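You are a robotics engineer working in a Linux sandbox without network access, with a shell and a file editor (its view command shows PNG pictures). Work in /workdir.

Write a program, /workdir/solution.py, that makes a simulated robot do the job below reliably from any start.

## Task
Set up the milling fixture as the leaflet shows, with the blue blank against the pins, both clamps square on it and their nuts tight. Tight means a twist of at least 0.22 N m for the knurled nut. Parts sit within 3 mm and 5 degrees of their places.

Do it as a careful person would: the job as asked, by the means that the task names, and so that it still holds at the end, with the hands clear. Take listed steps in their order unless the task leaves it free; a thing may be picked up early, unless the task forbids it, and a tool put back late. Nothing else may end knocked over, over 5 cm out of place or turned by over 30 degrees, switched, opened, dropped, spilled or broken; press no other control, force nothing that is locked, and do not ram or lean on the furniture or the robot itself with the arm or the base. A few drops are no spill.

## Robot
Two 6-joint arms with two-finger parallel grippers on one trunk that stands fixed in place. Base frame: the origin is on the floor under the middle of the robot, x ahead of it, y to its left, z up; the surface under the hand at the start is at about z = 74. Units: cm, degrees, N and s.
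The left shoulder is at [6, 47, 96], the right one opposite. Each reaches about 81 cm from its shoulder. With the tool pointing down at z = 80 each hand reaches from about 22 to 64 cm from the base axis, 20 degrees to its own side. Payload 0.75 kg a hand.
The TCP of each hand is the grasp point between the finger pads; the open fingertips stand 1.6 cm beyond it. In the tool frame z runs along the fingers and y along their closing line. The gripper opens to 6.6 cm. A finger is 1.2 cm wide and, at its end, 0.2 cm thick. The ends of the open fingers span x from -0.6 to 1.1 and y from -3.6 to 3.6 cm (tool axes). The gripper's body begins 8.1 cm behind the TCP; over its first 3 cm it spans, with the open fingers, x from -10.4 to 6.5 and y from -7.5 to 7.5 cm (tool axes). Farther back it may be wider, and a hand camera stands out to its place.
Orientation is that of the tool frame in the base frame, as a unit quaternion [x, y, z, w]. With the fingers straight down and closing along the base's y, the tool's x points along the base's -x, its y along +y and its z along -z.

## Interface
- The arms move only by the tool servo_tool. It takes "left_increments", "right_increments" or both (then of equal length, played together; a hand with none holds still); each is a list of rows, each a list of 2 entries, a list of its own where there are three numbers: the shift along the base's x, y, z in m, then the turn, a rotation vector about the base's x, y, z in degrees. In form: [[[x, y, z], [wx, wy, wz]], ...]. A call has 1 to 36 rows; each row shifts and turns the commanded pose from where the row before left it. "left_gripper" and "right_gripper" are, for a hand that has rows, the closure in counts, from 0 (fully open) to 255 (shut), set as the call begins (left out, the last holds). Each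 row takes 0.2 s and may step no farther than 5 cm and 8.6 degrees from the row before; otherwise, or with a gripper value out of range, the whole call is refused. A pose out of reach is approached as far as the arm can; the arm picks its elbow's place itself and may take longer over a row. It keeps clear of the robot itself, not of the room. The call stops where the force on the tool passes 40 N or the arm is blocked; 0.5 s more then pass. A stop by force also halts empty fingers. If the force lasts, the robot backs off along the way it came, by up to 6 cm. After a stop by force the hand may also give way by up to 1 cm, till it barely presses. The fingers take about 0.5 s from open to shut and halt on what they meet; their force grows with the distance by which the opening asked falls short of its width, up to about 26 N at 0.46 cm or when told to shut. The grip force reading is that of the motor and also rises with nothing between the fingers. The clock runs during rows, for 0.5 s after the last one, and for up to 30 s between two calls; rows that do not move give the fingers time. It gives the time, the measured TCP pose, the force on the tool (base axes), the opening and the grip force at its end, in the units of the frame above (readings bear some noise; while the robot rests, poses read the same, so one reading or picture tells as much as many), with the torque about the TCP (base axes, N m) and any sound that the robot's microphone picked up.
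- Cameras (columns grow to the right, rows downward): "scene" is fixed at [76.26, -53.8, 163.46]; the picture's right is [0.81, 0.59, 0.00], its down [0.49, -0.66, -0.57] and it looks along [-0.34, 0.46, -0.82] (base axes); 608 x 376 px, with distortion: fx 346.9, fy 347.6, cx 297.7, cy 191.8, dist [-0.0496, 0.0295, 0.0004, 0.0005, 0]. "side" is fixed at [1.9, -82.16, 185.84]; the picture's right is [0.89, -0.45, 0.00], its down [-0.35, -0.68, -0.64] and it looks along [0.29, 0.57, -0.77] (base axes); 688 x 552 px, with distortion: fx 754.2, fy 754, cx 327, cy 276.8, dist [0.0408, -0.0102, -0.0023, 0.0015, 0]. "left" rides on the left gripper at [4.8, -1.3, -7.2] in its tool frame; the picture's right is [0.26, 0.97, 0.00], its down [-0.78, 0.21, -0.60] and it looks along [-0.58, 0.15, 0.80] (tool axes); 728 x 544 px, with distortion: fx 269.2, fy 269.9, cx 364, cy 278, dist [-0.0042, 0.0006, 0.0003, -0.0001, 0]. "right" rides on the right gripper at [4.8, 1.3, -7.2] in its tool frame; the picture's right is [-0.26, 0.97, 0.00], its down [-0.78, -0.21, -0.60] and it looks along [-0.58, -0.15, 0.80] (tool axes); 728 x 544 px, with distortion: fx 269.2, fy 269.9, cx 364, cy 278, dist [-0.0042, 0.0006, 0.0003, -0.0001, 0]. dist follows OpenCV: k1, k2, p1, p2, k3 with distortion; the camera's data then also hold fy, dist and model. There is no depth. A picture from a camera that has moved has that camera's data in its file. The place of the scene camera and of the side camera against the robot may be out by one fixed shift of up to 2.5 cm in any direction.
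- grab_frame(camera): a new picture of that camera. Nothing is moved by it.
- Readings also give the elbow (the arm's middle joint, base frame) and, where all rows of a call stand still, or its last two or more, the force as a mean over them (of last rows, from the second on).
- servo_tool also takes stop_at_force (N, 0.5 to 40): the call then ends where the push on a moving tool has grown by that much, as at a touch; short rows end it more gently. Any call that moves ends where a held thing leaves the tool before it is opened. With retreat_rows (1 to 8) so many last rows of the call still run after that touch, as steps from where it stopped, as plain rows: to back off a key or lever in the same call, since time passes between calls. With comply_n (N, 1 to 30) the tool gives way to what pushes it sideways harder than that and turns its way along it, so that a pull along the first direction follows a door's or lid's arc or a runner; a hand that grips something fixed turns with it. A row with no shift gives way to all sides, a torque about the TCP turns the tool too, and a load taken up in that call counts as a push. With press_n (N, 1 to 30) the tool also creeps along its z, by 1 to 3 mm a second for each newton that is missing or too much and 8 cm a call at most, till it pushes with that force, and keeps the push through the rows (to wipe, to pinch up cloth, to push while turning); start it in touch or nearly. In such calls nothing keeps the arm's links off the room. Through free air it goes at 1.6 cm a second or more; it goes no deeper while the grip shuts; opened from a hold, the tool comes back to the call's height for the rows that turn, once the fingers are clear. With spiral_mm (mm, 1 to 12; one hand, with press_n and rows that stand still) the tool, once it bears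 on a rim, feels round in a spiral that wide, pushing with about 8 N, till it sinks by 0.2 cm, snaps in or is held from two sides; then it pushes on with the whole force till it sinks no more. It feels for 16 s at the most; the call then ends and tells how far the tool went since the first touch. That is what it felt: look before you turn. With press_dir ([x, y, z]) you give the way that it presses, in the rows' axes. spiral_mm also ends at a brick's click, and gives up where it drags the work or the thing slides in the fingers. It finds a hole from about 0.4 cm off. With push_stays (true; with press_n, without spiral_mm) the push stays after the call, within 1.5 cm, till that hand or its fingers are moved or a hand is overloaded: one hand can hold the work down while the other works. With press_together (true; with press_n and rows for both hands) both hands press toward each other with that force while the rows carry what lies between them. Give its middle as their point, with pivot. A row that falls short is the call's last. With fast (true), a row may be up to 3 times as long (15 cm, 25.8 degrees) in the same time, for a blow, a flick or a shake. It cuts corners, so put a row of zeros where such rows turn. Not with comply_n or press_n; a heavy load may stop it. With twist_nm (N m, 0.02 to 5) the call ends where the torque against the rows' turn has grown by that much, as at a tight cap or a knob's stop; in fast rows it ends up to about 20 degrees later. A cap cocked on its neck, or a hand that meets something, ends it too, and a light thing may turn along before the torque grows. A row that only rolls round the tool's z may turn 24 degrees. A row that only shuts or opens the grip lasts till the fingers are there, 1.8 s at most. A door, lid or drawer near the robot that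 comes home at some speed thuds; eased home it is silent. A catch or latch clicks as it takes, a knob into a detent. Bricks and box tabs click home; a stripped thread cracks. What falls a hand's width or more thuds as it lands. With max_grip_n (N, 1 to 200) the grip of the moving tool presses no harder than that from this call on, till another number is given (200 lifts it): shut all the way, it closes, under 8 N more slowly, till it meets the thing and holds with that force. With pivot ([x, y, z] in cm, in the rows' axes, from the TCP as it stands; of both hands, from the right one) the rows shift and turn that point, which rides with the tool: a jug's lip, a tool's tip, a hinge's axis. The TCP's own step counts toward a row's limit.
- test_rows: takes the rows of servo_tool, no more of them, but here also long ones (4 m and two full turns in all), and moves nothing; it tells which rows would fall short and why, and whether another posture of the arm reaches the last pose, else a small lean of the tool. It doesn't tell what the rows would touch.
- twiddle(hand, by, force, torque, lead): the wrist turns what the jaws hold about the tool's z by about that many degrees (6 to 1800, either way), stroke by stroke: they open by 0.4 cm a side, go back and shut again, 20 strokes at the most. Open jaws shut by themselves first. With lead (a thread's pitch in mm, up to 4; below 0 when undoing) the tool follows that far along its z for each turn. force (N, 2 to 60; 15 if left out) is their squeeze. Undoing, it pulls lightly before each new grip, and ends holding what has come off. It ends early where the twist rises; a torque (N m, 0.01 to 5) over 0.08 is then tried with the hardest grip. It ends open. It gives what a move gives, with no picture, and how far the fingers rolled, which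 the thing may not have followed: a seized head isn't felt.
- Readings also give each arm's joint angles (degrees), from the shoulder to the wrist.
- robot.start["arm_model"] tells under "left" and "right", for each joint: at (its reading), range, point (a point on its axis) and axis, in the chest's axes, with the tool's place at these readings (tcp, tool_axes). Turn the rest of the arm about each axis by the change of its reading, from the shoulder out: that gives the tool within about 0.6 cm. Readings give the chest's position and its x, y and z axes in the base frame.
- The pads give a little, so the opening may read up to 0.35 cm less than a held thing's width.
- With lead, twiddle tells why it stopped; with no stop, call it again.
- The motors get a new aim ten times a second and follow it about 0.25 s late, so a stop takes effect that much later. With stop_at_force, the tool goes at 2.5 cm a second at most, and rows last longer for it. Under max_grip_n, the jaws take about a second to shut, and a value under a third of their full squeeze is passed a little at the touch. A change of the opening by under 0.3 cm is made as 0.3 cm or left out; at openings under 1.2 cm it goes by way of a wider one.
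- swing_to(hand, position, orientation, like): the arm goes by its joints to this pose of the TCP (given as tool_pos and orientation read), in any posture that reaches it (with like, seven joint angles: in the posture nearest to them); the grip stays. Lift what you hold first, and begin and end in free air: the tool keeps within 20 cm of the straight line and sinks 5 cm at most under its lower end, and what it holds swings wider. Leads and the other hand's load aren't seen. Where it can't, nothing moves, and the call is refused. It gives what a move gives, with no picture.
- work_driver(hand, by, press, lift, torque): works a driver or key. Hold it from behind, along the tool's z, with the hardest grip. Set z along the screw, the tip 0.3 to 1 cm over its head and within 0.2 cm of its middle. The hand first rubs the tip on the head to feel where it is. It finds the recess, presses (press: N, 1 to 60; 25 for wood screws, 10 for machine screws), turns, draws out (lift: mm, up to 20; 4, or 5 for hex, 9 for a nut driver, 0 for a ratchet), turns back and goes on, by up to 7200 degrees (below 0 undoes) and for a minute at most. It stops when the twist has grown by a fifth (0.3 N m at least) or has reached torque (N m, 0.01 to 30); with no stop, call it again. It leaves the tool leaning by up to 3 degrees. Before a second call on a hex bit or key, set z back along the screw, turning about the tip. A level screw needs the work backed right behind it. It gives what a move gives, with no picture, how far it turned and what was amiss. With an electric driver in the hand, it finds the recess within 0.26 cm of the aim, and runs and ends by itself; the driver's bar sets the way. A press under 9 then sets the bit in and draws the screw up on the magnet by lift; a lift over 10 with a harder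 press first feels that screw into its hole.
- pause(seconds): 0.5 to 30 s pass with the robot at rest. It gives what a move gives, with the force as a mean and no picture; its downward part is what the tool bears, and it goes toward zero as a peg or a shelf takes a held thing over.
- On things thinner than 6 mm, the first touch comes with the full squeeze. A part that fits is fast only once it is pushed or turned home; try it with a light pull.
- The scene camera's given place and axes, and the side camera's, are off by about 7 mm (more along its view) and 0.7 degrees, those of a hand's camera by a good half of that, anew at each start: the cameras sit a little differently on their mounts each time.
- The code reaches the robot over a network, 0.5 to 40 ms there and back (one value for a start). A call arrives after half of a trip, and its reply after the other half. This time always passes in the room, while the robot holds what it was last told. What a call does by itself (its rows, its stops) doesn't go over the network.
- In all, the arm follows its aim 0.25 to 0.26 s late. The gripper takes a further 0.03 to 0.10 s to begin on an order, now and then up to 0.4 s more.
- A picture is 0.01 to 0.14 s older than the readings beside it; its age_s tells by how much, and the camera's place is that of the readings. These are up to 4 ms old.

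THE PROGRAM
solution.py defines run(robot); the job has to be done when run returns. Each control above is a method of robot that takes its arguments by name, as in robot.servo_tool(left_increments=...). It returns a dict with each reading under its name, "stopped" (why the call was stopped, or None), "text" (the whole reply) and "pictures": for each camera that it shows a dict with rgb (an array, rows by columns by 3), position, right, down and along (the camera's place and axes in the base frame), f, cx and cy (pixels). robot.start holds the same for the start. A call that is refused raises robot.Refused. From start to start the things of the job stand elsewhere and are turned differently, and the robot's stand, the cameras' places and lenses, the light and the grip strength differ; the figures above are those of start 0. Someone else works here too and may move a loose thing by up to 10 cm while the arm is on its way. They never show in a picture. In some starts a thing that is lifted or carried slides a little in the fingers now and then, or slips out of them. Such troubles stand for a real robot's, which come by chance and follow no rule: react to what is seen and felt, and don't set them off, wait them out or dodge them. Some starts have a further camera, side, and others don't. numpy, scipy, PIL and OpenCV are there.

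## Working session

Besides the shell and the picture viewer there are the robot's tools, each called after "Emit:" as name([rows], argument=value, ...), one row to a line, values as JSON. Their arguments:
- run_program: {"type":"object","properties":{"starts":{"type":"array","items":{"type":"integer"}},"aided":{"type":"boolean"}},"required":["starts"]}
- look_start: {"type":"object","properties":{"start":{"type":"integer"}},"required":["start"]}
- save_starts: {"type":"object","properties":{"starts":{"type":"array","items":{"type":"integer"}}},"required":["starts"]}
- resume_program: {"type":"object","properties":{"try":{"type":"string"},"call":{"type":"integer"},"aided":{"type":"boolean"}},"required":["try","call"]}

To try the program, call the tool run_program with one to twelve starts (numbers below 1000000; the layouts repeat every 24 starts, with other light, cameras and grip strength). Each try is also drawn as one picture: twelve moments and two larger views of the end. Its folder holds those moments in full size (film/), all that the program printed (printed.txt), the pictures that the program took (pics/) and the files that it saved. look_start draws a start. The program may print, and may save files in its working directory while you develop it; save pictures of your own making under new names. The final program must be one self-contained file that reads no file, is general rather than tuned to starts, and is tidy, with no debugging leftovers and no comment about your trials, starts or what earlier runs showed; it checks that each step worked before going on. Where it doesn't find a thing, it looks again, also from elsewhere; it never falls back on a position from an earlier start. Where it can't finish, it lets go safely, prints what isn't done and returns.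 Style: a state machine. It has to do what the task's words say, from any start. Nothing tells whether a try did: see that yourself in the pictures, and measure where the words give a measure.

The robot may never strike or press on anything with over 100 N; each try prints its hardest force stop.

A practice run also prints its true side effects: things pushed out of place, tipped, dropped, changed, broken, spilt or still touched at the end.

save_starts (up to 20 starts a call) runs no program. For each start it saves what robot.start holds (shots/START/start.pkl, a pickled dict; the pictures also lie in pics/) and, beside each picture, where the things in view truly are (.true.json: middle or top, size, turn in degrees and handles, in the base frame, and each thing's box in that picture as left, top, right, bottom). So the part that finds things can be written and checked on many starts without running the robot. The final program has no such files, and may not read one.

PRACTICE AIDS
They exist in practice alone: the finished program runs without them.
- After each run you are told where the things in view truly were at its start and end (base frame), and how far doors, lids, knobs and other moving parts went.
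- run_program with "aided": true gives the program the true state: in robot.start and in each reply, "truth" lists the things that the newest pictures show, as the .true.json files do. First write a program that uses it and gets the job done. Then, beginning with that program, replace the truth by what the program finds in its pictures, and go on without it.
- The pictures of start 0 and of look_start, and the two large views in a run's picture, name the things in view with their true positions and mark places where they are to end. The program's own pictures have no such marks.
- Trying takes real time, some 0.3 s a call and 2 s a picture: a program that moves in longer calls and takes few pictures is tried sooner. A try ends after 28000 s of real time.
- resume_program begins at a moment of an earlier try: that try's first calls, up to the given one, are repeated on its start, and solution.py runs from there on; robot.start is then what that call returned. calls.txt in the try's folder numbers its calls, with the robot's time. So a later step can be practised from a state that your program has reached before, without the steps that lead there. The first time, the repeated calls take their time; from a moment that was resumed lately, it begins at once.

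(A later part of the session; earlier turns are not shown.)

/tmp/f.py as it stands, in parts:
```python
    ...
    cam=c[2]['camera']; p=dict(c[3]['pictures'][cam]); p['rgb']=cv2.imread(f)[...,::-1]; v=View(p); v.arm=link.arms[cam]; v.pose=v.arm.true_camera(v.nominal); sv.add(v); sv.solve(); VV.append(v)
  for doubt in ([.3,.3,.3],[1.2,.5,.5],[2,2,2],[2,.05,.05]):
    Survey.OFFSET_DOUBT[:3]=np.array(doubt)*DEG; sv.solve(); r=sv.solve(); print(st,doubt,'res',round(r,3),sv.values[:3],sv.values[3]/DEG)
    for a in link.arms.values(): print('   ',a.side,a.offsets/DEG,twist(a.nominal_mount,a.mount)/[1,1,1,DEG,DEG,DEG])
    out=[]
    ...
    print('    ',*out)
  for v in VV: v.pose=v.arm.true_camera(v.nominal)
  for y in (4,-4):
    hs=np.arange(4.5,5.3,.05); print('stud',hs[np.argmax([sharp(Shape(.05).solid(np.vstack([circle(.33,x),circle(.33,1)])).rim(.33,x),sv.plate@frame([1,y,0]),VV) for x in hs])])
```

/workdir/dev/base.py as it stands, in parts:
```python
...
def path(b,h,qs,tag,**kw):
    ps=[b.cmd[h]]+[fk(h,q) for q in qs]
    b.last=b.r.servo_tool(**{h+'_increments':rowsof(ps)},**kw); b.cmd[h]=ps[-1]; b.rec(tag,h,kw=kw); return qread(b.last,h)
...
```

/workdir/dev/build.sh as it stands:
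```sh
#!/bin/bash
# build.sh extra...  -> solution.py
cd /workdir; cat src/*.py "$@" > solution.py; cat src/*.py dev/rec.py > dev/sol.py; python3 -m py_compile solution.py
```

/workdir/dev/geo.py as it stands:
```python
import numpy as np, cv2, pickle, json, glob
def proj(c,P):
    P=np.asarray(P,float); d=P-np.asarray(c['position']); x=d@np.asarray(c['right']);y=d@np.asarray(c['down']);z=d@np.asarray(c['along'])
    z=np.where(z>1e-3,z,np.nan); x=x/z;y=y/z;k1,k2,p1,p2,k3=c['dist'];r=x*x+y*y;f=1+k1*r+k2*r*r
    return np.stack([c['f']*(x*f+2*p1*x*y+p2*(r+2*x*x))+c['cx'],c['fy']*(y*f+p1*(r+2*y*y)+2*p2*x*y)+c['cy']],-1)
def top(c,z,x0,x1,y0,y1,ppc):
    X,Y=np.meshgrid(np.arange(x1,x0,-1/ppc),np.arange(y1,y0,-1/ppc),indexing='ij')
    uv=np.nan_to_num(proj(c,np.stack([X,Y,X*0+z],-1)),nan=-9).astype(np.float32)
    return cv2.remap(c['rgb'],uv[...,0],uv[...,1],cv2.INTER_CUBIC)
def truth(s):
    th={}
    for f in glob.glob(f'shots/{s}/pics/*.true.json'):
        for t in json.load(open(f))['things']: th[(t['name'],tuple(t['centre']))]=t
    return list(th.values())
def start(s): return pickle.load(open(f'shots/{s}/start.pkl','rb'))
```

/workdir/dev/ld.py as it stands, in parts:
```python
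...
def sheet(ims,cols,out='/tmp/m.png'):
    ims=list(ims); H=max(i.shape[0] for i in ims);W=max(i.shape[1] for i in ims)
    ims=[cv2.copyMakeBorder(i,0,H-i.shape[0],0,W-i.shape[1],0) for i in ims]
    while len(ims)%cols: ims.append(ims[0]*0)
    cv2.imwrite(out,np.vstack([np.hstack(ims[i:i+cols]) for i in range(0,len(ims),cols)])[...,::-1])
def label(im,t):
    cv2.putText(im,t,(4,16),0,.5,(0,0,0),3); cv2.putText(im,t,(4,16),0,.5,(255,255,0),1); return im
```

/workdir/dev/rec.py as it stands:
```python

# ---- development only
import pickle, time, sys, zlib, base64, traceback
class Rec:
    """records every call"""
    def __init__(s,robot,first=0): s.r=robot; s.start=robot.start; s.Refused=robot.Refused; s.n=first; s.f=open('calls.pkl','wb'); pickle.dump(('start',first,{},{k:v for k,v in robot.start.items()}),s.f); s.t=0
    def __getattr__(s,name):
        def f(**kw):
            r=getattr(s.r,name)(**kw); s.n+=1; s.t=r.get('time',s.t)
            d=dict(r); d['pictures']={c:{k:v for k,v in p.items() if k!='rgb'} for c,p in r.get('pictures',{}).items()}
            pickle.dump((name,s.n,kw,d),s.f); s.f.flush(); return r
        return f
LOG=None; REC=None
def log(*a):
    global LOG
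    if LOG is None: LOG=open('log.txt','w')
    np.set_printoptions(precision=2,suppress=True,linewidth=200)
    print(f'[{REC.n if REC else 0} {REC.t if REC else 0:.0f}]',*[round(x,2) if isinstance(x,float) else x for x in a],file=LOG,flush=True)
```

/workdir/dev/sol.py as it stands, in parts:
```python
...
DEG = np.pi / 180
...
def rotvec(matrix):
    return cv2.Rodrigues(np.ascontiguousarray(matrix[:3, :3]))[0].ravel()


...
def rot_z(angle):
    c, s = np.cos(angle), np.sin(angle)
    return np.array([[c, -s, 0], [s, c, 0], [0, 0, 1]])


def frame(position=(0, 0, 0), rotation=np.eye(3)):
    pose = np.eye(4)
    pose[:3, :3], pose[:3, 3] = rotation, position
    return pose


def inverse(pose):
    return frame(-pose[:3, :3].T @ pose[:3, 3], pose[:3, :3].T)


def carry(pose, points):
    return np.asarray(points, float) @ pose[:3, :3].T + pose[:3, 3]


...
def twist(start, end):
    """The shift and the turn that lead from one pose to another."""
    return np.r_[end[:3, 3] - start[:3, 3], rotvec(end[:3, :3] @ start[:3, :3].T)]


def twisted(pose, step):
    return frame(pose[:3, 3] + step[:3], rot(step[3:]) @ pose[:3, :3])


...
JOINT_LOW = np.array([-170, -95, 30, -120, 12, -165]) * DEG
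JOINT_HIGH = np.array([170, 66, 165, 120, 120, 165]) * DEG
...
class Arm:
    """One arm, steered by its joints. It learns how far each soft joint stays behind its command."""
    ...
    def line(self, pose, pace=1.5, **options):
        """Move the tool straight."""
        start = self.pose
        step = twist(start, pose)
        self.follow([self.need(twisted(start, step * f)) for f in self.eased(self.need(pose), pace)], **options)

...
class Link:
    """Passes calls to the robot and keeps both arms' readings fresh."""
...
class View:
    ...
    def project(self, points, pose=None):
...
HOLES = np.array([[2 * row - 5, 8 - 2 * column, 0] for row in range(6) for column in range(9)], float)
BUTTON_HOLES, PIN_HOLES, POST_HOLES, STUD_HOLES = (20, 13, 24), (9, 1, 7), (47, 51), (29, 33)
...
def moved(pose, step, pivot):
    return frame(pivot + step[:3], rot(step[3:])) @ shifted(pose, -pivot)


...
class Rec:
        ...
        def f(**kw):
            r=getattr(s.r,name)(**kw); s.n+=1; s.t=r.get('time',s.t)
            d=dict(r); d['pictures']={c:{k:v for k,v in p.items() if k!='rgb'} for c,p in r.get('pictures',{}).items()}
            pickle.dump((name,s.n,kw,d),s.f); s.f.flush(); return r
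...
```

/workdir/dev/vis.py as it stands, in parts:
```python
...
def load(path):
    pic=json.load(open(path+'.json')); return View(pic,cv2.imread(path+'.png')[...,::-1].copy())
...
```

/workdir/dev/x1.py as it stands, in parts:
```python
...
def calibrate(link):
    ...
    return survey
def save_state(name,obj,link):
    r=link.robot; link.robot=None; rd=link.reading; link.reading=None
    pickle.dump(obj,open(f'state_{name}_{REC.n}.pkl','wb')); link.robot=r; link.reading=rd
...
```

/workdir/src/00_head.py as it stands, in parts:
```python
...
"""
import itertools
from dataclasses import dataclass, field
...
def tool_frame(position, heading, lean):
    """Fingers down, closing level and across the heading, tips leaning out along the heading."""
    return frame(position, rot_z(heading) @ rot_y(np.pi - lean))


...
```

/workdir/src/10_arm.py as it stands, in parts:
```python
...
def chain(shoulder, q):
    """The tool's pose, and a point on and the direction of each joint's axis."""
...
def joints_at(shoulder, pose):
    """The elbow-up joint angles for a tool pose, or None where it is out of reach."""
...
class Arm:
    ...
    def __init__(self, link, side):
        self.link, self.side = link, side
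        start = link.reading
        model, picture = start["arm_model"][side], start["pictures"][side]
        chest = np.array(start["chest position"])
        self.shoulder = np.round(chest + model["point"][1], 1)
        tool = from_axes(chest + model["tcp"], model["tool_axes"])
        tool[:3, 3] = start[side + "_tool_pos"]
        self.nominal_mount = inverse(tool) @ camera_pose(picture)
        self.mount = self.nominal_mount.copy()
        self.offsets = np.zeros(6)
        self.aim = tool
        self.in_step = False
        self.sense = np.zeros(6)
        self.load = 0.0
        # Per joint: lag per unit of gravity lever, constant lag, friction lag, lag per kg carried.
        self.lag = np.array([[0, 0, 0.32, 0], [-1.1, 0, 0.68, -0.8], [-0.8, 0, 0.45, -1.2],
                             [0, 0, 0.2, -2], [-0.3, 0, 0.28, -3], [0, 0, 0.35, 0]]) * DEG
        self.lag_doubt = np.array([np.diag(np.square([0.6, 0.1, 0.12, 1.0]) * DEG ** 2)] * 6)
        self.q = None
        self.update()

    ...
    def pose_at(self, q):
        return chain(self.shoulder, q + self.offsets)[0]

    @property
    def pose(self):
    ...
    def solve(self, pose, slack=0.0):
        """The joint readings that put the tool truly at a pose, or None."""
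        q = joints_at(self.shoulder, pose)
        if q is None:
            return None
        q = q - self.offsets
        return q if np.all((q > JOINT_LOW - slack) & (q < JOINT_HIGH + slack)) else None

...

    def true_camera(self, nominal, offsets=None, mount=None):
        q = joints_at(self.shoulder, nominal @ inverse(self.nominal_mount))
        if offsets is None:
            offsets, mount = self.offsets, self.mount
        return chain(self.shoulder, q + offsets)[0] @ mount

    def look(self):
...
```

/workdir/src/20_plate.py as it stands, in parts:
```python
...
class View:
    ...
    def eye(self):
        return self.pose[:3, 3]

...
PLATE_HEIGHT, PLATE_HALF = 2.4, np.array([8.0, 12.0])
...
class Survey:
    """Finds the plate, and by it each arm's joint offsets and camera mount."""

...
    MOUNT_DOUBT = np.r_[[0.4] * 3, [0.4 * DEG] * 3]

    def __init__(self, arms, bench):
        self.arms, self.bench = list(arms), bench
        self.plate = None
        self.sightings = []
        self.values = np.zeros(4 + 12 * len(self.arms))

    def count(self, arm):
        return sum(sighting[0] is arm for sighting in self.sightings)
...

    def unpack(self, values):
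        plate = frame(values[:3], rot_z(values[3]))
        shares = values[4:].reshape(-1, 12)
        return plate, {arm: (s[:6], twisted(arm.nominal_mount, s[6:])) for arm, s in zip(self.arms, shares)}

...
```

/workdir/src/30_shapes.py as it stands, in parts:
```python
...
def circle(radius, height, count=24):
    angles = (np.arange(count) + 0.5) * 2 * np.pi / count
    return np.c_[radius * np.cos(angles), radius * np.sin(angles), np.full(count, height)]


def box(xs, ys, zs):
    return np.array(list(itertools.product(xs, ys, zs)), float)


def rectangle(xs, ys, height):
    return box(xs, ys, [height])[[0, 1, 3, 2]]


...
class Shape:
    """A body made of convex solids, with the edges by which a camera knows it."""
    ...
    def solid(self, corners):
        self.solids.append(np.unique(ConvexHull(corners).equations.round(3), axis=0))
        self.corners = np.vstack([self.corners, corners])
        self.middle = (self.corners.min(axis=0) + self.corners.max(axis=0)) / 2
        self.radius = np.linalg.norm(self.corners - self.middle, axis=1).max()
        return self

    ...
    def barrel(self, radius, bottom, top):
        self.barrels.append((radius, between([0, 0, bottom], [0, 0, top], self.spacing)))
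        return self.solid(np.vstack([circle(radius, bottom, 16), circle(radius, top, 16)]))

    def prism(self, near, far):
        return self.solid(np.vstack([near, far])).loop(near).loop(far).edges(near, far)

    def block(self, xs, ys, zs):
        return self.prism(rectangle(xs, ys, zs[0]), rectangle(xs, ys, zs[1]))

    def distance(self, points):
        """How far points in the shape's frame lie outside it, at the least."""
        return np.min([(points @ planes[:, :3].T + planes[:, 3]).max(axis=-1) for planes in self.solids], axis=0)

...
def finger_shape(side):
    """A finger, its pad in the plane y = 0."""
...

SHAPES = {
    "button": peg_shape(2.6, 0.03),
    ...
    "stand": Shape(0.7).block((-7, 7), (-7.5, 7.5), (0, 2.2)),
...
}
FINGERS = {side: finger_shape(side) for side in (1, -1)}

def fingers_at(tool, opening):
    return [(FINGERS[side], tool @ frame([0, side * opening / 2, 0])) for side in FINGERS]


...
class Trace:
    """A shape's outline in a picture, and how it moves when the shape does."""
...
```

```bash
cd /workdir; python3 - <<'E'
p='src/10_arm.py'; s=open(p).read()
s=s.replace("        self.offsets = np.zeros(6)\n","        self.offsets, self.footing = np.zeros(6), np.zeros(3)\n")
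s=s.replace("return chain(self.shoulder, q + self.offsets)[0]\n\n    @property","return chain(self.shoulder + self.footing, q + self.offsets)[0]\n\n    @property")
s=s.replace("        q = joints_at(self.shoulder, pose)\n        if q is None:\n            return None","        q = joints_at(self.shoulder + self.footing, pose)\n        if q is None:\n            return None")
s=s.replace('''    def true_camera(self, nominal, offsets=None, mount=None):
        q = joints_at(self.shoulder, nominal @ inverse(self.nominal_mount))
        if offsets is None:
            offsets, mount = self.offsets, self.mount
        return chain(self.shoulder, q + offsets)[0] @ mount
''','''    def adjust(self, errors):
        """Take on the errors of the joints' readings, of the camera's mount and of the shoulder's place."""
        self.offsets, self.mount, self.footing = errors[:6], twisted(self.nominal_mount, errors[6:12]), errors[12:]

    def true_camera(self, nominal):
        return self.pose_at(joints_at(self.shoulder, nominal @ inverse(self.nominal_mount))) @ self.mount
''')
open(p,'w').write(s)
p='src/20_plate.py'; s=open(p).read()
a=s.index("    def unpack(self, values):")
s=s[:a]+'''    def adopt(self, values):
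        self.values, self.plate = values, frame(values[:3], rot_z(values[3]))
        for arm, errors in zip(self.arms, values[4:].reshape(len(self.arms), -1)):
            arm.adjust(errors)

    def solve(self):
        """Fit everything to all sightings; gives the typical miss, in units of its expected size."""
        doubt = np.tile(self.DOUBT, len(self.arms))

        def misses(values):
            self.adopt(values.copy())
            rows = [whiten @ twist(arm.true_camera(nominal), self.plate @ seen)
                    for arm, nominal, seen, whiten in self.sightings]
            return np.r_[np.ravel(rows), values[4:] / doubt, (values[2] - self.bench - PLATE_HEIGHT) / 0.5]

        fit = least_squares(misses, self.values, loss="soft_l1", f_scale=2, x_scale=np.r_[1, 1, 1, 0.02, doubt],
                            ftol=1e-4, max_nfev=30)
        self.adopt(fit.x)
        return np.sqrt(np.mean(fit.fun[:6 * len(self.sightings)] ** 2))
'''
s=s.replace('''    OFFSET_DOUBT = np.array([1.2, 0.5, 0.5, 3, 3, 3]) * DEG
    MOUNT_DOUBT = np.r_[[0.4] * 3, [0.4 * DEG] * 3]
''','''    DOUBT = np.r_[np.array([1.2, 0.3, 0.3, 3, 3, 3]) * DEG, [0.4] * 3, [0.4 * DEG] * 3, [0.3] * 3]
''').replace("np.zeros(4 + 12 * len(self.arms))","np.zeros(4 + len(self.DOUBT) * len(self.arms))")
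open(p,'w').write(s)
s=open('/tmp/f.py').read()
s=s.replace("Survey.OFFSET_DOUBT[:3]","Survey.DOUBT[:3]").replace("([.3,.3,.3],[1.2,.5,.5],[2,2,2],[2,.05,.05])","([1.2,.3,.3],[1.2,2,2],[.1,.03,.03])").replace("/[1,1,1,DEG,DEG,DEG])","/[1,1,1,DEG,DEG,DEG],a.footing)")
open('/tmp/f.py','w').write(s)
E
bash dev/build.sh; python3 /tmp/f.py; python3 -c "
import pickle
s=pickle.load(open('/workdir/shots/4/start.pkl','rb')); print([k for k in s]); print(s['arm_model']['left']['point'],s['arm_model']['left']['axis'],s['arm_model']['right']['point'])"
```

```text
7 [1.2, 0.3, 0.3] res 0.555 [49.99  0.23 76.37] 0.5641896753214077
    left [ 1.35 -0.42  0.45 -2.49  0.87 -0.06] [ 0.03  0.14 -0.02 -0.04  0.   -0.01] [0.09 0.02 0.07]
    right [ 1.37  0.07 -0.09 -2.49 -1.6   1.26] [-0.63  0.19  0.52 -0.34 -0.2  -0.  ] [-0.09 -0.02 -0.06]
     [-0.03  0.09 -0.06] [-0.1   0.1  -0.03] [-0.2   0.17 -0.02] [0.28 0.11 0.04] [ 0.38  0.28 -0.01]
7 [1.2, 2, 2] res 0.552 [49.98  0.24 76.38] 0.5670955364860952
    left [ 1.36 -0.47  0.5  -2.49  0.87 -0.05] [ 0.03  0.14 -0.02 -0.03  0.   -0.01] [0.09 0.01 0.06]
    right [ 1.38  0.08 -0.1  -2.49 -1.6   1.27] [-0.63  0.19  0.52 -0.34 -0.2  -0.  ] [-0.09 -0.01 -0.05]
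     [-0.04  0.1  -0.05] [-0.12  0.11 -0.02] [-0.22  0.18 -0.02] [0.29 0.12 0.05] [ 0.39  0.29 -0.  ]
7 [0.1, 0.03, 0.03] res 0.836 [50.02 -0.82 76.31] -0.7282626245678394
    left [ 0.05 -0.03  0.04 -2.49  0.91 -0.07] [ 0.01  0.14 -0.05 -0.04  0.   -0.01] [1.12 0.03 0.14]
    right [ 0.05  0.   -0.01 -2.49 -1.62  1.23] [-0.62  0.19  0.54 -0.35 -0.2  -0.  ] [-1.12 -0.03 -0.11]
     [ 0.02 -0.64 -0.12] [ 0.43 -0.65 -0.05] [ 0.72 -0.56 -0.03] [-0.37 -0.69 -0.02] [-0.57 -0.76 -0.06]
stud 4.899999999999999
stud 4.899999999999999
4 [1.2, 0.3, 0.3] res 0.807 [50.46  0.79 76.24] 0.6836695752095867
    left [-0.43  0.16 -0.11  3.77  0.54 -1.32] [ 0.17 -0.26  0.37 -0.18  0.07 -0.01] [-0.02 -0.1  -0.09]
    right [-0.07  0.2  -0.2   1.99 -2.52 -2.03] [-0.22  0.29 -0.26 -0.01  0.12 -0.06] [0.02 0.1  0.15]
     [ 0.28  0.72 -0.14] [-0.17  0.65 -0.21] [ 0.87  0.61 -0.02]
4 [1.2, 2, 2] res 0.806 [50.46  0.79 76.24] 0.684216892174712
    left [-0.43  0.18 -0.12  3.77  0.54 -1.32] [ 0.17 -0.26  0.37 -0.18  0.07 -0.01] [-0.02 -0.1  -0.09]
    right [-0.07  0.23 -0.23  1.99 -2.51 -2.03] [-0.22  0.29 -0.26 -0.01  0.12 -0.06] [0.02 0.1  0.15]
     [ 0.28  0.72 -0.14] [-0.16  0.66 -0.22] [ 0.88  0.61 -0.03]
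4 [0.1, 0.03, 0.03] res 0.897 [50.5   0.96 76.3 ] 0.9227148751830646
    left [-0.12  0.02  0.    3.78  0.55 -1.25] [ 0.17 -0.25  0.38 -0.16  0.08 -0.  ] [-0.21 -0.2  -0.11]
    right [ 0.07  0.02 -0.01  1.98 -2.53 -2.12] [-0.21  0.28 -0.24 -0.05  0.12 -0.06] [0.21 0.2  0.15]
     [ 0.22  0.85 -0.08] [-0.37  0.77 -0.17] [0.95 0.78 0.03]
stud 4.899999999999999
stud 4.899999999999999
['stopped', 'text', 'time', 'left_tool_pos', 'left_orientation', 'left_force', 'left_ft_torque', 'left_width', 'left_gripper_force', 'left_joint angles', 'left_elbow', 'right_tool_pos', 'right_orientation', 'right_force', 'right_ft_torque', 'right_width', 'right_gripper_force', 'right_joint angles', 'right_elbow', 'chest position', 'chest axes', 'pictures', 'arm_model']
[[6.0, 47.0, -4.8], [6.0, 47.0, 0.0], [6.0, 47.0, 0.0], [13.27, 40.82, 29.06], [28.36, 28.01, 26.21], [35.91, 21.6, 24.78], [35.75, 21.74, 14.31]] [[0.0, 0.0, -1.0], [0.6473, 0.7622, 0.0], [0.0, 0.0, 0.0], [0.6473, 0.7622, 0.0], [-0.7545, 0.6407, 0.1425], [0.6473, 0.7622, 0.0002], [0.0153, -0.0133, 0.9998]] [[6.0, -47.0, -4.81], [6.0, -47.0, 0.0], [6.0, -47.0, 0.0], [17.52, -30.75, 23.21], [29.05, -14.47, 24.63], [34.82, -6.33, 25.34], [34.68, -6.53, 14.87]]
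```

```bash
cd /workdir; cp -r src /tmp/src_bak; python3 - <<'E'
p='src/10_arm.py'; s=open(p).read()
s=s.replace("np.zeros(6), np.zeros(3)\n","np.zeros(6), np.eye(4)\n")
s=s.replace("return chain(self.shoulder + self.footing, q + self.offsets)[0]","return self.footing @ chain(self.shoulder, q + self.offsets)[0]")
s=s.replace("joints_at(self.shoulder + self.footing, pose)","joints_at(self.shoulder, inverse(self.footing) @ pose)")
s=s.replace("        self.offsets, self.mount, self.footing = errors[:6], twisted(self.nominal_mount, errors[6:12]), errors[12:]\n","        self.offsets, self.mount = errors[:6], twisted(self.nominal_mount, errors[6:12])\n        self.footing = moved(np.eye(4), np.r_[errors[12:], 0], self.shoulder)\n")
open(p,'w').write(s)
p='src/20_plate.py'; s=open(p).read()
s=s.replace("[0.4 * DEG] * 3, [0.3] * 3]","[0.4 * DEG] * 3, [0.5] * 3, [0.3 * DEG] * 2]")
open(p,'w').write(s)
s=open('/tmp/f.py').read()
s=s.replace("([1.2,.3,.3],[1.2,2,2],[.1,.03,.03])","([1.2,.3,.3],)").replace(",a.footing)",",twist(frame(a.shoulder),a.footing@frame(a.shoulder))/[1,1,1,DEG,DEG,DEG])")
s=s.replace("  for v in VV: v.pose=v.arm.true_camera(v.nominal)\n","  for arm,nom,seen,w in sv.sightings: c=arm.true_camera(nom); E=sv.plate@seen@inverse(c); print(arm.side,(carry(E,sv.plate[:3,3])-sv.plate[:3,3])*10,rotvec(E)/DEG)\n  continue\n")
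open('/tmp/f.py','w').write(s)
E
bash dev/build.sh; python3 /tmp/f.py
```

```text
7 [1.2, 0.3, 0.3] res 0.528 [49.99  0.09 76.38] 0.36521643919775365
    left [ 1.17 -0.23  0.44 -2.46  0.87 -0.04] [ 0.03  0.14 -0.03 -0.05  0.05 -0.01] [ 0.23  0.02  0.05 -0.18 -0.11  0.  ]
    right [ 1.2  -0.03 -0.08 -2.45 -1.6   1.29] [-0.62  0.19  0.53 -0.36 -0.22 -0.  ] [-0.23 -0.02 -0.02 -0.13  0.03  0.  ]
     [-0.02 -0.   -0.05] [-0.05 -0.   -0.02] [-0.12  0.05 -0.03] [ 0.21 -0.01  0.06] [0.29 0.12 0.05]
left [0.11 0.09 0.23] [-0.01  0.01  0.04]
left [-0.03 -0.06 -0.04] [ 0.02 -0.04  0.03]
left [0.02 0.08 0.09] [-0.02  0.03 -0.03]
left [ 0.01 -0.03 -0.12] [ 0.04  0.   -0.02]
left [-0.12 -0.13 -0.14] [-0.05  0.05 -0.01]
left [-0.1   0.01 -0.1 ] [ 0.01 -0.03  0.01]
left [ 0.18 -0.    0.14] [ 0.02 -0.04 -0.01]
left [0.02 0.08 0.05] [-0.02  0.01 -0.01]
right [-0.32 -0.03  0.29] [ 0.01 -0.01 -0.03]
right [ 0.04  0.16 -0.06] [-0.04 -0.02 -0.01]
right [-0.03 -0.14 -0.28] [0.01 0.04 0.03]
right [ 0.15  0.16 -0.09] [-0.01 -0.02 -0.02]
right [-0.08 -0.04  0.19] [0.01 0.01 0.01]
right [-0.01 -0.06 -0.09] [ 0.    0.01 -0.02]
right [ 0.14 -0.12 -0.01] [ 0.   -0.01  0.02]
right [-0.08  0.    0.24] [-0.07  0.   -0.  ]
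4 [1.2, 0.3, 0.3] res 0.723 [50.42  0.81 76.27] 0.7334306842952181
    left [-0.44  0.06 -0.11  3.69  0.54 -1.39] [ 0.17 -0.26  0.38 -0.12  0.04 -0.01] [-0.04 -0.07 -0.05  0.21 -0.03 -0.  ]
    right [ 0.    0.23 -0.22  2.02 -2.52 -2.01] [-0.22  0.29 -0.26 -0.04  0.11 -0.06] [ 0.04  0.07  0.18 -0.04 -0.06 -0.  ]
     [ 0.27  0.76 -0.1 ] [-0.14  0.72 -0.12] [0.9  0.63 0.02]
left [0.06 0.1  0.41] [-0.01  0.02  0.02]
left [-0.07  0.   -0.01] [-0.04  0.05  0.01]
left [-0.06  0.16  0.22] [0.   0.04 0.01]
left [-0.06 -0.17 -0.22] [ 0.02  0.02 -0.05]
left [ 0.1  -0.01 -0.22] [ 0.   -0.02 -0.03]
left [-0.08 -0.1   0.04] [-0.01 -0.03 -0.01]
left [0.14 0.09 0.18] [ 0.02 -0.02  0.06]
left [-0.03 -0.13 -0.23] [-0.05 -0.01 -0.01]
right [ 0.01  0.14 -0.3 ] [-0.01 -0.02  0.03]
right [-0.09 -0.05  0.35] [-0.04 -0.02 -0.04]
right [-0.13 -0.12 -0.23] [ 0.04  0.03 -0.05]
right [0.24 0.22 0.13] [ 0.02 -0.01  0.02]
right [-0.   -0.02 -0.07] [-0.01  0.    0.07]
right [-0.02  0.03 -0.17] [0.02 0.   0.1 ]
right [-0.09 -0.07 -0.13] [ 0.04  0.01 -0.03]
right [0.1  0.24 0.34] [-0.04 -0.03 -0.06]
```

```bash
cd /workdir
cat > /tmp/f.py <<'E'
import sys,os,time; sys.path.insert(0,'/workdir/dev')
from ld import *
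import geo; os.chdir('/workdir')
names={}
for s in range(24):
    for t in geo.truth(s): names.setdefault(t['name'],[]).append(t['centre']+[t['yaw']])
for n,v in names.items():
    v=np.array(v); d=np.minimum(np.hypot(v[:,0]-6,v[:,1]-47),np.hypot(v[:,0]-6,v[:,1]+47)); print(n,len(v),v.min(0),v.max(0),'reach',np.sort(d)[-5:], np.sort(d)[:2])
ims=[]
for s in (0,1,2,3,4,5,6,7,8,9,10,11):
    c=geo.start(s)['pictures']['scene']; im=geo.top(c,74,15,105,-65,65,3.1)
    for x in range(20,105,20): cv2.line(im,(0,int((105-x)*3.1)),(12,int((105-x)*3.1)),(255,0,0),2)
    ims.append(label(im,str(s)))
sheet(ims,4)
E
python3 /tmp/f.py
```

```text
rest button 72 [  27.2  -17.3   74.7 -177. ] [ 69.   52.6  76.3 180. ] reach [65.65 66.31 67.05 67.29 68.05] [26.59 27.23]
locating pin 72 [  26.7   -0.8   74.7 -179. ] [ 75.   46.1  76.6 178. ] reach [63.12 63.79 64.87 70.22 70.57] [20.77 23.25]
heel post 48 [  26.9  -14.8   75.9 -170. ] [ 68.9  47.3  75.9 178. ] reach [69.88 70.   70.42 70.71 72.37] [21.9 28.6]
blued blank 24 [  55.1  -44.2   74.6 -162. ] [ 73.7  -2.3  74.6 173. ] reach [66.56 66.94 69.34 71.63 71.65] [49.67 55.1 ]
strap clamp 48 [  35.7  -41.    74.6 -179. ] [ 63.4  -5.3  74.6 173. ] reach [62.76 64.2  64.99 65.24 69.04] [36.32 36.73]
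thick washer 48 [  26.5  -43.9   75.9 -120. ] [ 49.2  -9.8  75.9 -56. ] reach [46.12 46.64 46.73 46.91 50.01] [20.73 23.97]
knurled nut 48 [  31.   -53.    74.8 -174. ] [ 70.3 -20.2  74.8 176. ] reach [56.67 57.13 57.33 59.15 65.1 ] [25.   30.05]
pin stand 11 [  36.1   11.5   75.1 -115. ] [ 56.1  39.6  75.1 -75. ] reach [48.41 48.41 49.04 51.23 51.33] [31.   39.29]
washer board 13 [  32.   -29.1   75.  -117. ] [ 47.6 -18.   75.  -76. ] reach [42.38 43.26 43.87 44.35 45.29] [37.85 39.14]
```

View /tmp/m.png

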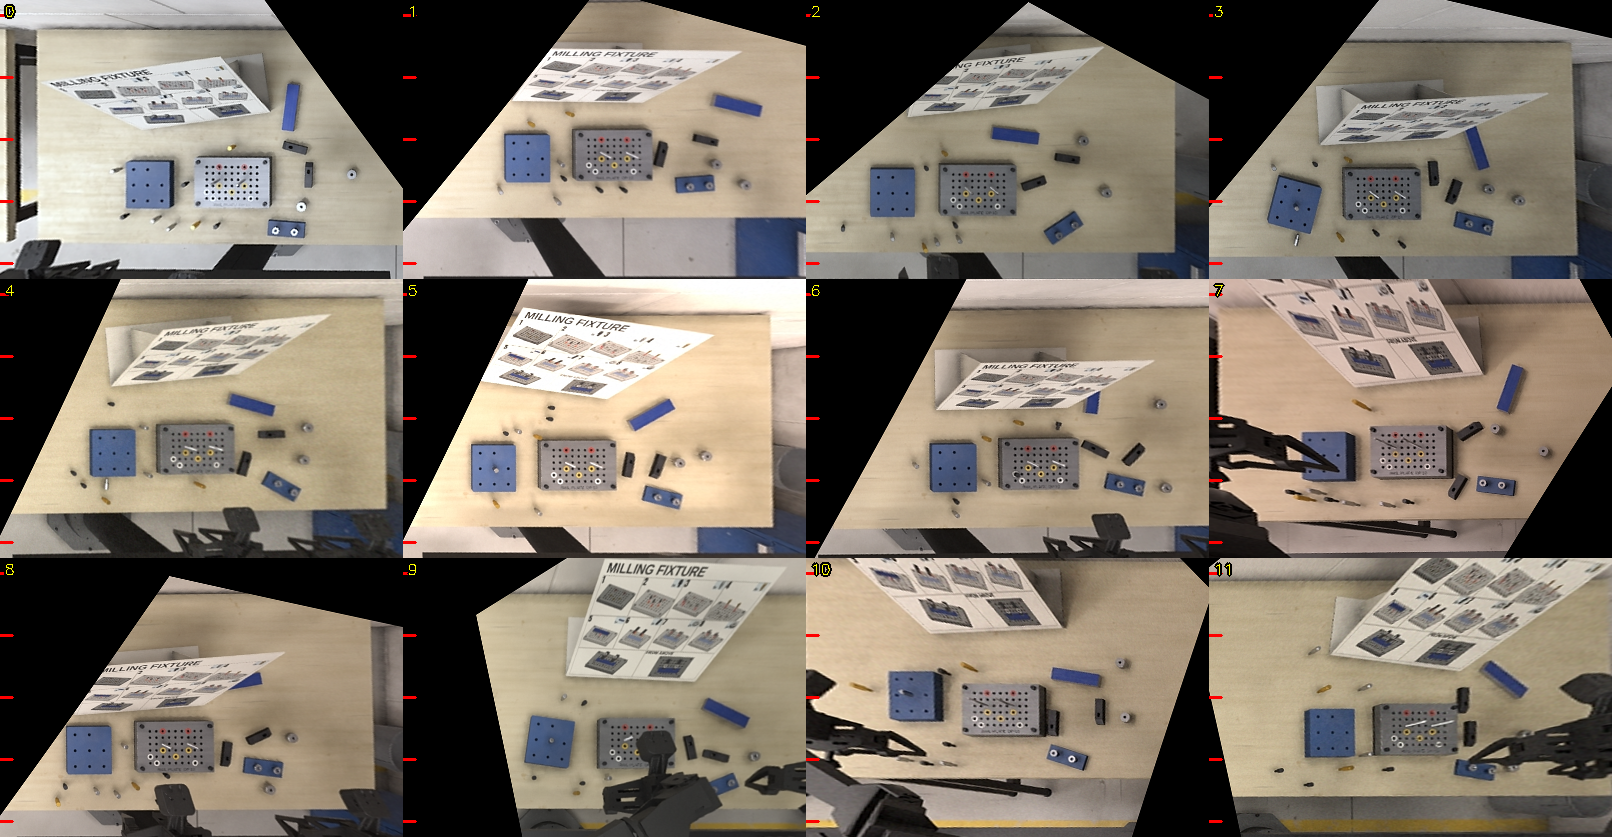

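```bash
cd /workdir; python3 - <<'E'
p='src/30_shapes.py'; s=open(p).read()
s=s.replace('''SHAPES = {''','''def plate_shape():
    shape = Shape(0.5).block((-8, 8), (-12, 12), (-PLATE_HEIGHT, 0))
    for corner in box((-6.7, 6.7), (-10.7, 10.7), [0]):
        shape.prism(corner + circle(0.7, 0, 8), corner + circle(0.7, 0.7, 8))
    return shape


def board_shape():
    shape = Shape(0.5).block((-6, 6), (-2.5, 2.5), (0, 0.8))
    for x in (-3, 3):
        shape.solid(np.vstack([circle(0.8, 0.8, 8), circle(0.8, 1.7, 8)]) + [x, 0, 0])
    return shape


def palm_shape():
    """The gripper behind its fingers: rail, camera, bracket and motor."""
    shape = Shape().solid(box((-3, 3.5), (-7.5, 7.5), (-11, -7.3))).solid(box((3.5, 6.8), (-3, 3), (-11, -6.3)))
    return shape.solid(box((-10.4, 0), (-3, 3), (-15, -9))).solid(box((-4.5, 5), (-4.5, 4.5), (-24, -11)))


SHAPES = {''')
s=s.replace('''    "board": Shape(0.5).block((-6, 6), (-2.5, 2.5), (0, 0.8)),
''','''    "board": board_shape(),
    "plate": plate_shape(),
    "leaflet": Shape(1.0).prism(rectangle((0, 20), (-21, 21), 0), rectangle((8, 10), (-21, 21), 32)),
''')
s=s.replace("FINGERS = {side: finger_shape(side) for side in (1, -1)}","FINGERS, PALM = {side: finger_shape(side) for side in (1, -1)}, palm_shape()")
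s=s.replace("        return self.solid(np.vstack([circle(radius, bottom, 16), circle(radius, top, 16)]))","        return self.solid(np.vstack([circle(radius, bottom, 16), circle(radius, top, 16)]))")
s=s.replace('''    def distance(self, points):''','''    @property
    def skin(self):
        """Points on the body that anything running into it would meet."""
        return np.vstack([self.points[::2], *[axis[::2] + circle(radius, 0, 4)[:, None] for radius, axis in self.barrels
                                              for axis in [axis]][0:0], self.corners])

    def distance(self, points):''')
a=s.index("    @property\n    def skin"); b=s.index("    def distance")
s=s[:a]+'''    @functools.cached_property
    def skin(self):
        """Points on the body that anything running into it would meet."""
        sides = [axis[::2] + offset for radius, axis in self.barrels for offset in circle(radius, 0, 8)]
        return np.vstack([self.points[::2], *sides])

'''+s[b:]
open(p,'w').write(s)
E
sed -i 's/^import itertools/import functools\nimport itertools/' src/00_head.py
cat > src/40_world.py <<'E'

# ---------------------------------------------------------------- the world as known

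PEGS = ("button", "pin", "post")
HEIGHTS = {"button": 2.6, "pin": 3.6, "post": 3.8, "blank": 1.2, "clamp": 1.2, "washer": 0.4, "nut": 1.7}
WIDTHS = {"button": 1.4, "pin": 1.4, "post": 1.4, "blank": 3.8, "clamp": 2.4, "washer": 2.2, "nut": 3.0}
STUD_HEIGHT = 4.9


@dataclass(eq=False)
class Thing:
    kind: str
    pose: np.ndarray
    placed: bool = False

    @property
    def shape(self):
        return SHAPES[self.kind]

    @property
    def middle(self):
        return carry(self.pose, self.shape.middle)


class World:
    """The things on the bench, and how near a hand comes to them."""

    def __init__(self, plate):
        self.plate, self.bench = plate, plate[2, 3] - PLATE_HEIGHT
        self.things = [Thing("plate", plate), *[Thing("stud", plate @ frame(HOLES[hole])) for hole in STUD_HOLES]]

    def bodies(self, *left_out):
        return [(thing.shape, thing.pose) for thing in self.things if thing not in left_out]

    def of_kind(self, *kinds):
        return [thing for thing in self.things if thing.kind in kinds]


class Surroundings:
    """The bodies near one place, ready for many questions about clearance."""

    def __init__(self, bodies, place, reach=26):
        near = [(shape, pose) for shape, pose in bodies if shape.distance(carry(inverse(pose), place)) < reach]
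        self.points = np.vstack([np.zeros((0, 3)), *[carry(pose, shape.skin) for shape, pose in near]])
        self.large = [(shape, inverse(pose)) for shape, pose in near if shape.radius > 3]

    def gap(self, shape, pose):
        local = carry(inverse(pose), self.points)
        low, high = shape.corners.min(axis=0) - 2, shape.corners.max(axis=0) + 2
        local = local[np.all((local > low) & (local < high), axis=1)]
        corners = carry(pose, shape.corners)
        gaps = [other.distance(carry(back, corners)).min() for other, back in self.large]
        return min(2.0, shape.distance(local).min(initial=2.0), *gaps)

    def hand_gap(self, tool, opening):
        """The least gap of the fingers, or that of the palm less a margin."""
        return min(self.gap(PALM, tool) - 0.3, *[self.gap(*finger) for finger in fingers_at(tool, opening)])


# ---------------------------------------------------------------- choosing grips

PINCH = np.array([0.38, 0, 1.2])


def pinching(point, heading, lean, pinch=PINCH):
    """The tool's pose that has a point between the fingertips."""
    return tool_frame(point, heading, lean) @ frame(-pinch)


def strain(arm, tool):
    """How awkward a pose is for an arm: 0 when easy, infinite when out of reach."""
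    q = arm.solve(tool)
    if q is None:
        return np.inf
    spare = np.minimum(q - JOINT_LOW, JOINT_HIGH - q) / DEG
    return float((np.maximum(1 - spare / [20, 10, 20, 30, 20, 25], 0) ** 2).sum() * 2)
E
cat > dev/t.py <<'E'

# ---- development only: helpers for experiments
SHOTS=[]
def draw(view,items,centre,half=70,scale=2.9,text=''):
    c=view.project(centre); M=np.array([[scale,0,(half-c[0])*scale],[0,scale,(half-c[1])*scale]]); n=int(2*half*scale)
    im=cv2.warpAffine(view.rgb,M,(n,n),flags=cv2.INTER_CUBIC); im=np.uint8(255*(im/255)**.75)
    for k,(shape,pose) in enumerate(items):
        for p in (Trace(view,shape,pose).pixels@M[:,:2].T+M[:,2])[::2]: cv2.circle(im,(int(p[0]*16),int(p[1]*16)),16,[(0,255,0),(255,0,255)][k%2],-1,cv2.LINE_AA,4)
    text=f'{REC.n} {text}'; cv2.putText(im,text,(4,16),0,.5,(0,0,0),3); cv2.putText(im,text,(4,16),0,.5,(255,255,0),1)
    cv2.imwrite(f'dbg_{REC.n:04d}_{len(SHOTS):03d}.jpg',im[...,::-1]); SHOTS.append(1)
class Pick(pickle.Pickler):
    def persistent_id(s,o):
        if isinstance(o,Rec): return 'robot'
        for k,v in [*SHAPES.items(),*FINGERS.items()]:
            if o is v: return ('shape',k)
class Unpick(pickle.Unpickler):
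    def persistent_load(s,i): return REC if i=='robot' else {**SHAPES,**FINGERS}[i[1]]
    def find_class(s,m,n): return globals()[n] if n in ('Arm','Link','View','Survey','Thing','World','Job','Task','Hold','Plan','Finder') else super().find_class(m,n)
def save(obj,name=''):
    import io
    main=sys.modules.setdefault(Arm.__module__,type(sys)('m'))
    for n in ('Arm','Link','View','Survey','Thing','World','Job','Task','Hold','Plan','Finder'):
        if n in globals(): setattr(main,n,globals()[n])
    f=io.BytesIO(); Pick(f).dump(obj); open(f'state_{REC.n:04d}{name}.pkz','wb').write(zlib.compress(f.getvalue()))
def load(data):
    import io
    return Unpick(io.BytesIO(zlib.decompress(data))).load()
E
python3 - <<'E'
s=open('/workdir/dev/x1.py').read()
open('/workdir/dev/cal.py','w').write(s[:s.index('def save_state')])
E
cat > dev/x2.py <<'E'
def run(robot):
    global REC
    REC=Rec(robot); link=Link(REC); survey=calibrate(link); link.reading=None
    save((link,survey)); print('calls',REC.n)
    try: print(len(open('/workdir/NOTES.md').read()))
    except Exception as e: print(e)
E
bash dev/build.sh dev/rec.py dev/t.py dev/cal.py dev/x2.py
```

```text
(no output)
```

Emit:
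run_program(starts=[7])

```text
start 7: the program ran to its end; ended at 57 s after 38 calls; force stops 0; side effects: none; picture: runs/011_start7/film.png
truly, at the start (base frame, cm): rest button middle [34.2, 1.2, 75.3], turned 64.0 degrees; rest button middle [37.6, 38.0, 75.3], turned -153.0 degrees; rest button middle [35.1, 25.9, 75.3], turned 141.0 degrees; locating pin middle [37.5, 29.8, 75.8], turned -72.0 degrees; locating pin middle [33.7, 18.9, 75.8], turned 48.0 degrees; locating pin middle [33.2, 7.3, 75.8], turned 144.0 degrees; heel post middle [35.4, 33.3, 75.9], turned 55.0 degrees; heel post middle [64.7, 14.9, 75.9], turned 84.0 degrees; blued blank middle [70.4, -31.4, 74.6], turned -20.0 degrees; strap clamp middle [57.2, -17.9, 74.6], turned 31.0 degrees; thick washer middle [39.8, -23.1, 75.9], turned -98.0 degrees; strap clamp middle [39.1, -13.6, 74.6], turned -122.0 degrees; thick washer middle [39.0, -29.0, 75.9], turned -98.0 degrees; knurled nut middle [49.9, -42.1, 74.8], turned 52.0 degrees; knurled nut middle [57.3, -26.8, 74.8], turned -63.0 degrees; washer board middle [39.4, -26.1, 75.0], turned -98.0 degrees
truly, at the end (base frame, cm): rest button middle [34.2, 1.2, 75.3], turned 64.0 degrees; rest button middle [37.6, 38.0, 75.3], turned -153.0 degrees; rest button middle [35.1, 25.9, 75.3], turned 141.0 degrees; locating pin middle [37.5, 29.8, 75.8], turned -72.0 degrees; locating pin middle [33.7, 18.9, 75.8], turned 48.0 degrees; locating pin middle [33.2, 7.3, 75.8], turned 144.0 degrees; heel post middle [35.4, 33.3, 75.9], turned 55.0 degrees; heel post middle [64.7, 14.9, 75.9], turned 84.0 degrees; blued blank middle [70.4, -31.4, 74.6], turned -20.0 degrees; strap clamp middle [57.2, -17.9, 74.6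], turned 31.0 degrees; thick washer middle [39.8, -23.1, 75.9], turned -98.0 degrees; strap clamp middle [39.1, -13.6, 74.6], turned -122.0 degrees; thick washer middle [39.0, -29.0, 75.9], turned -98.0 degrees; knurled nut middle [49.9, -42.1, 74.8], turned 52.0 degrees; knurled nut middle [57.3, -26.8, 74.8], turned -63.0 degrees; washer board middle [39.4, -26.1, 75.0], turned -98.0 degrees
calls 38
1399
```

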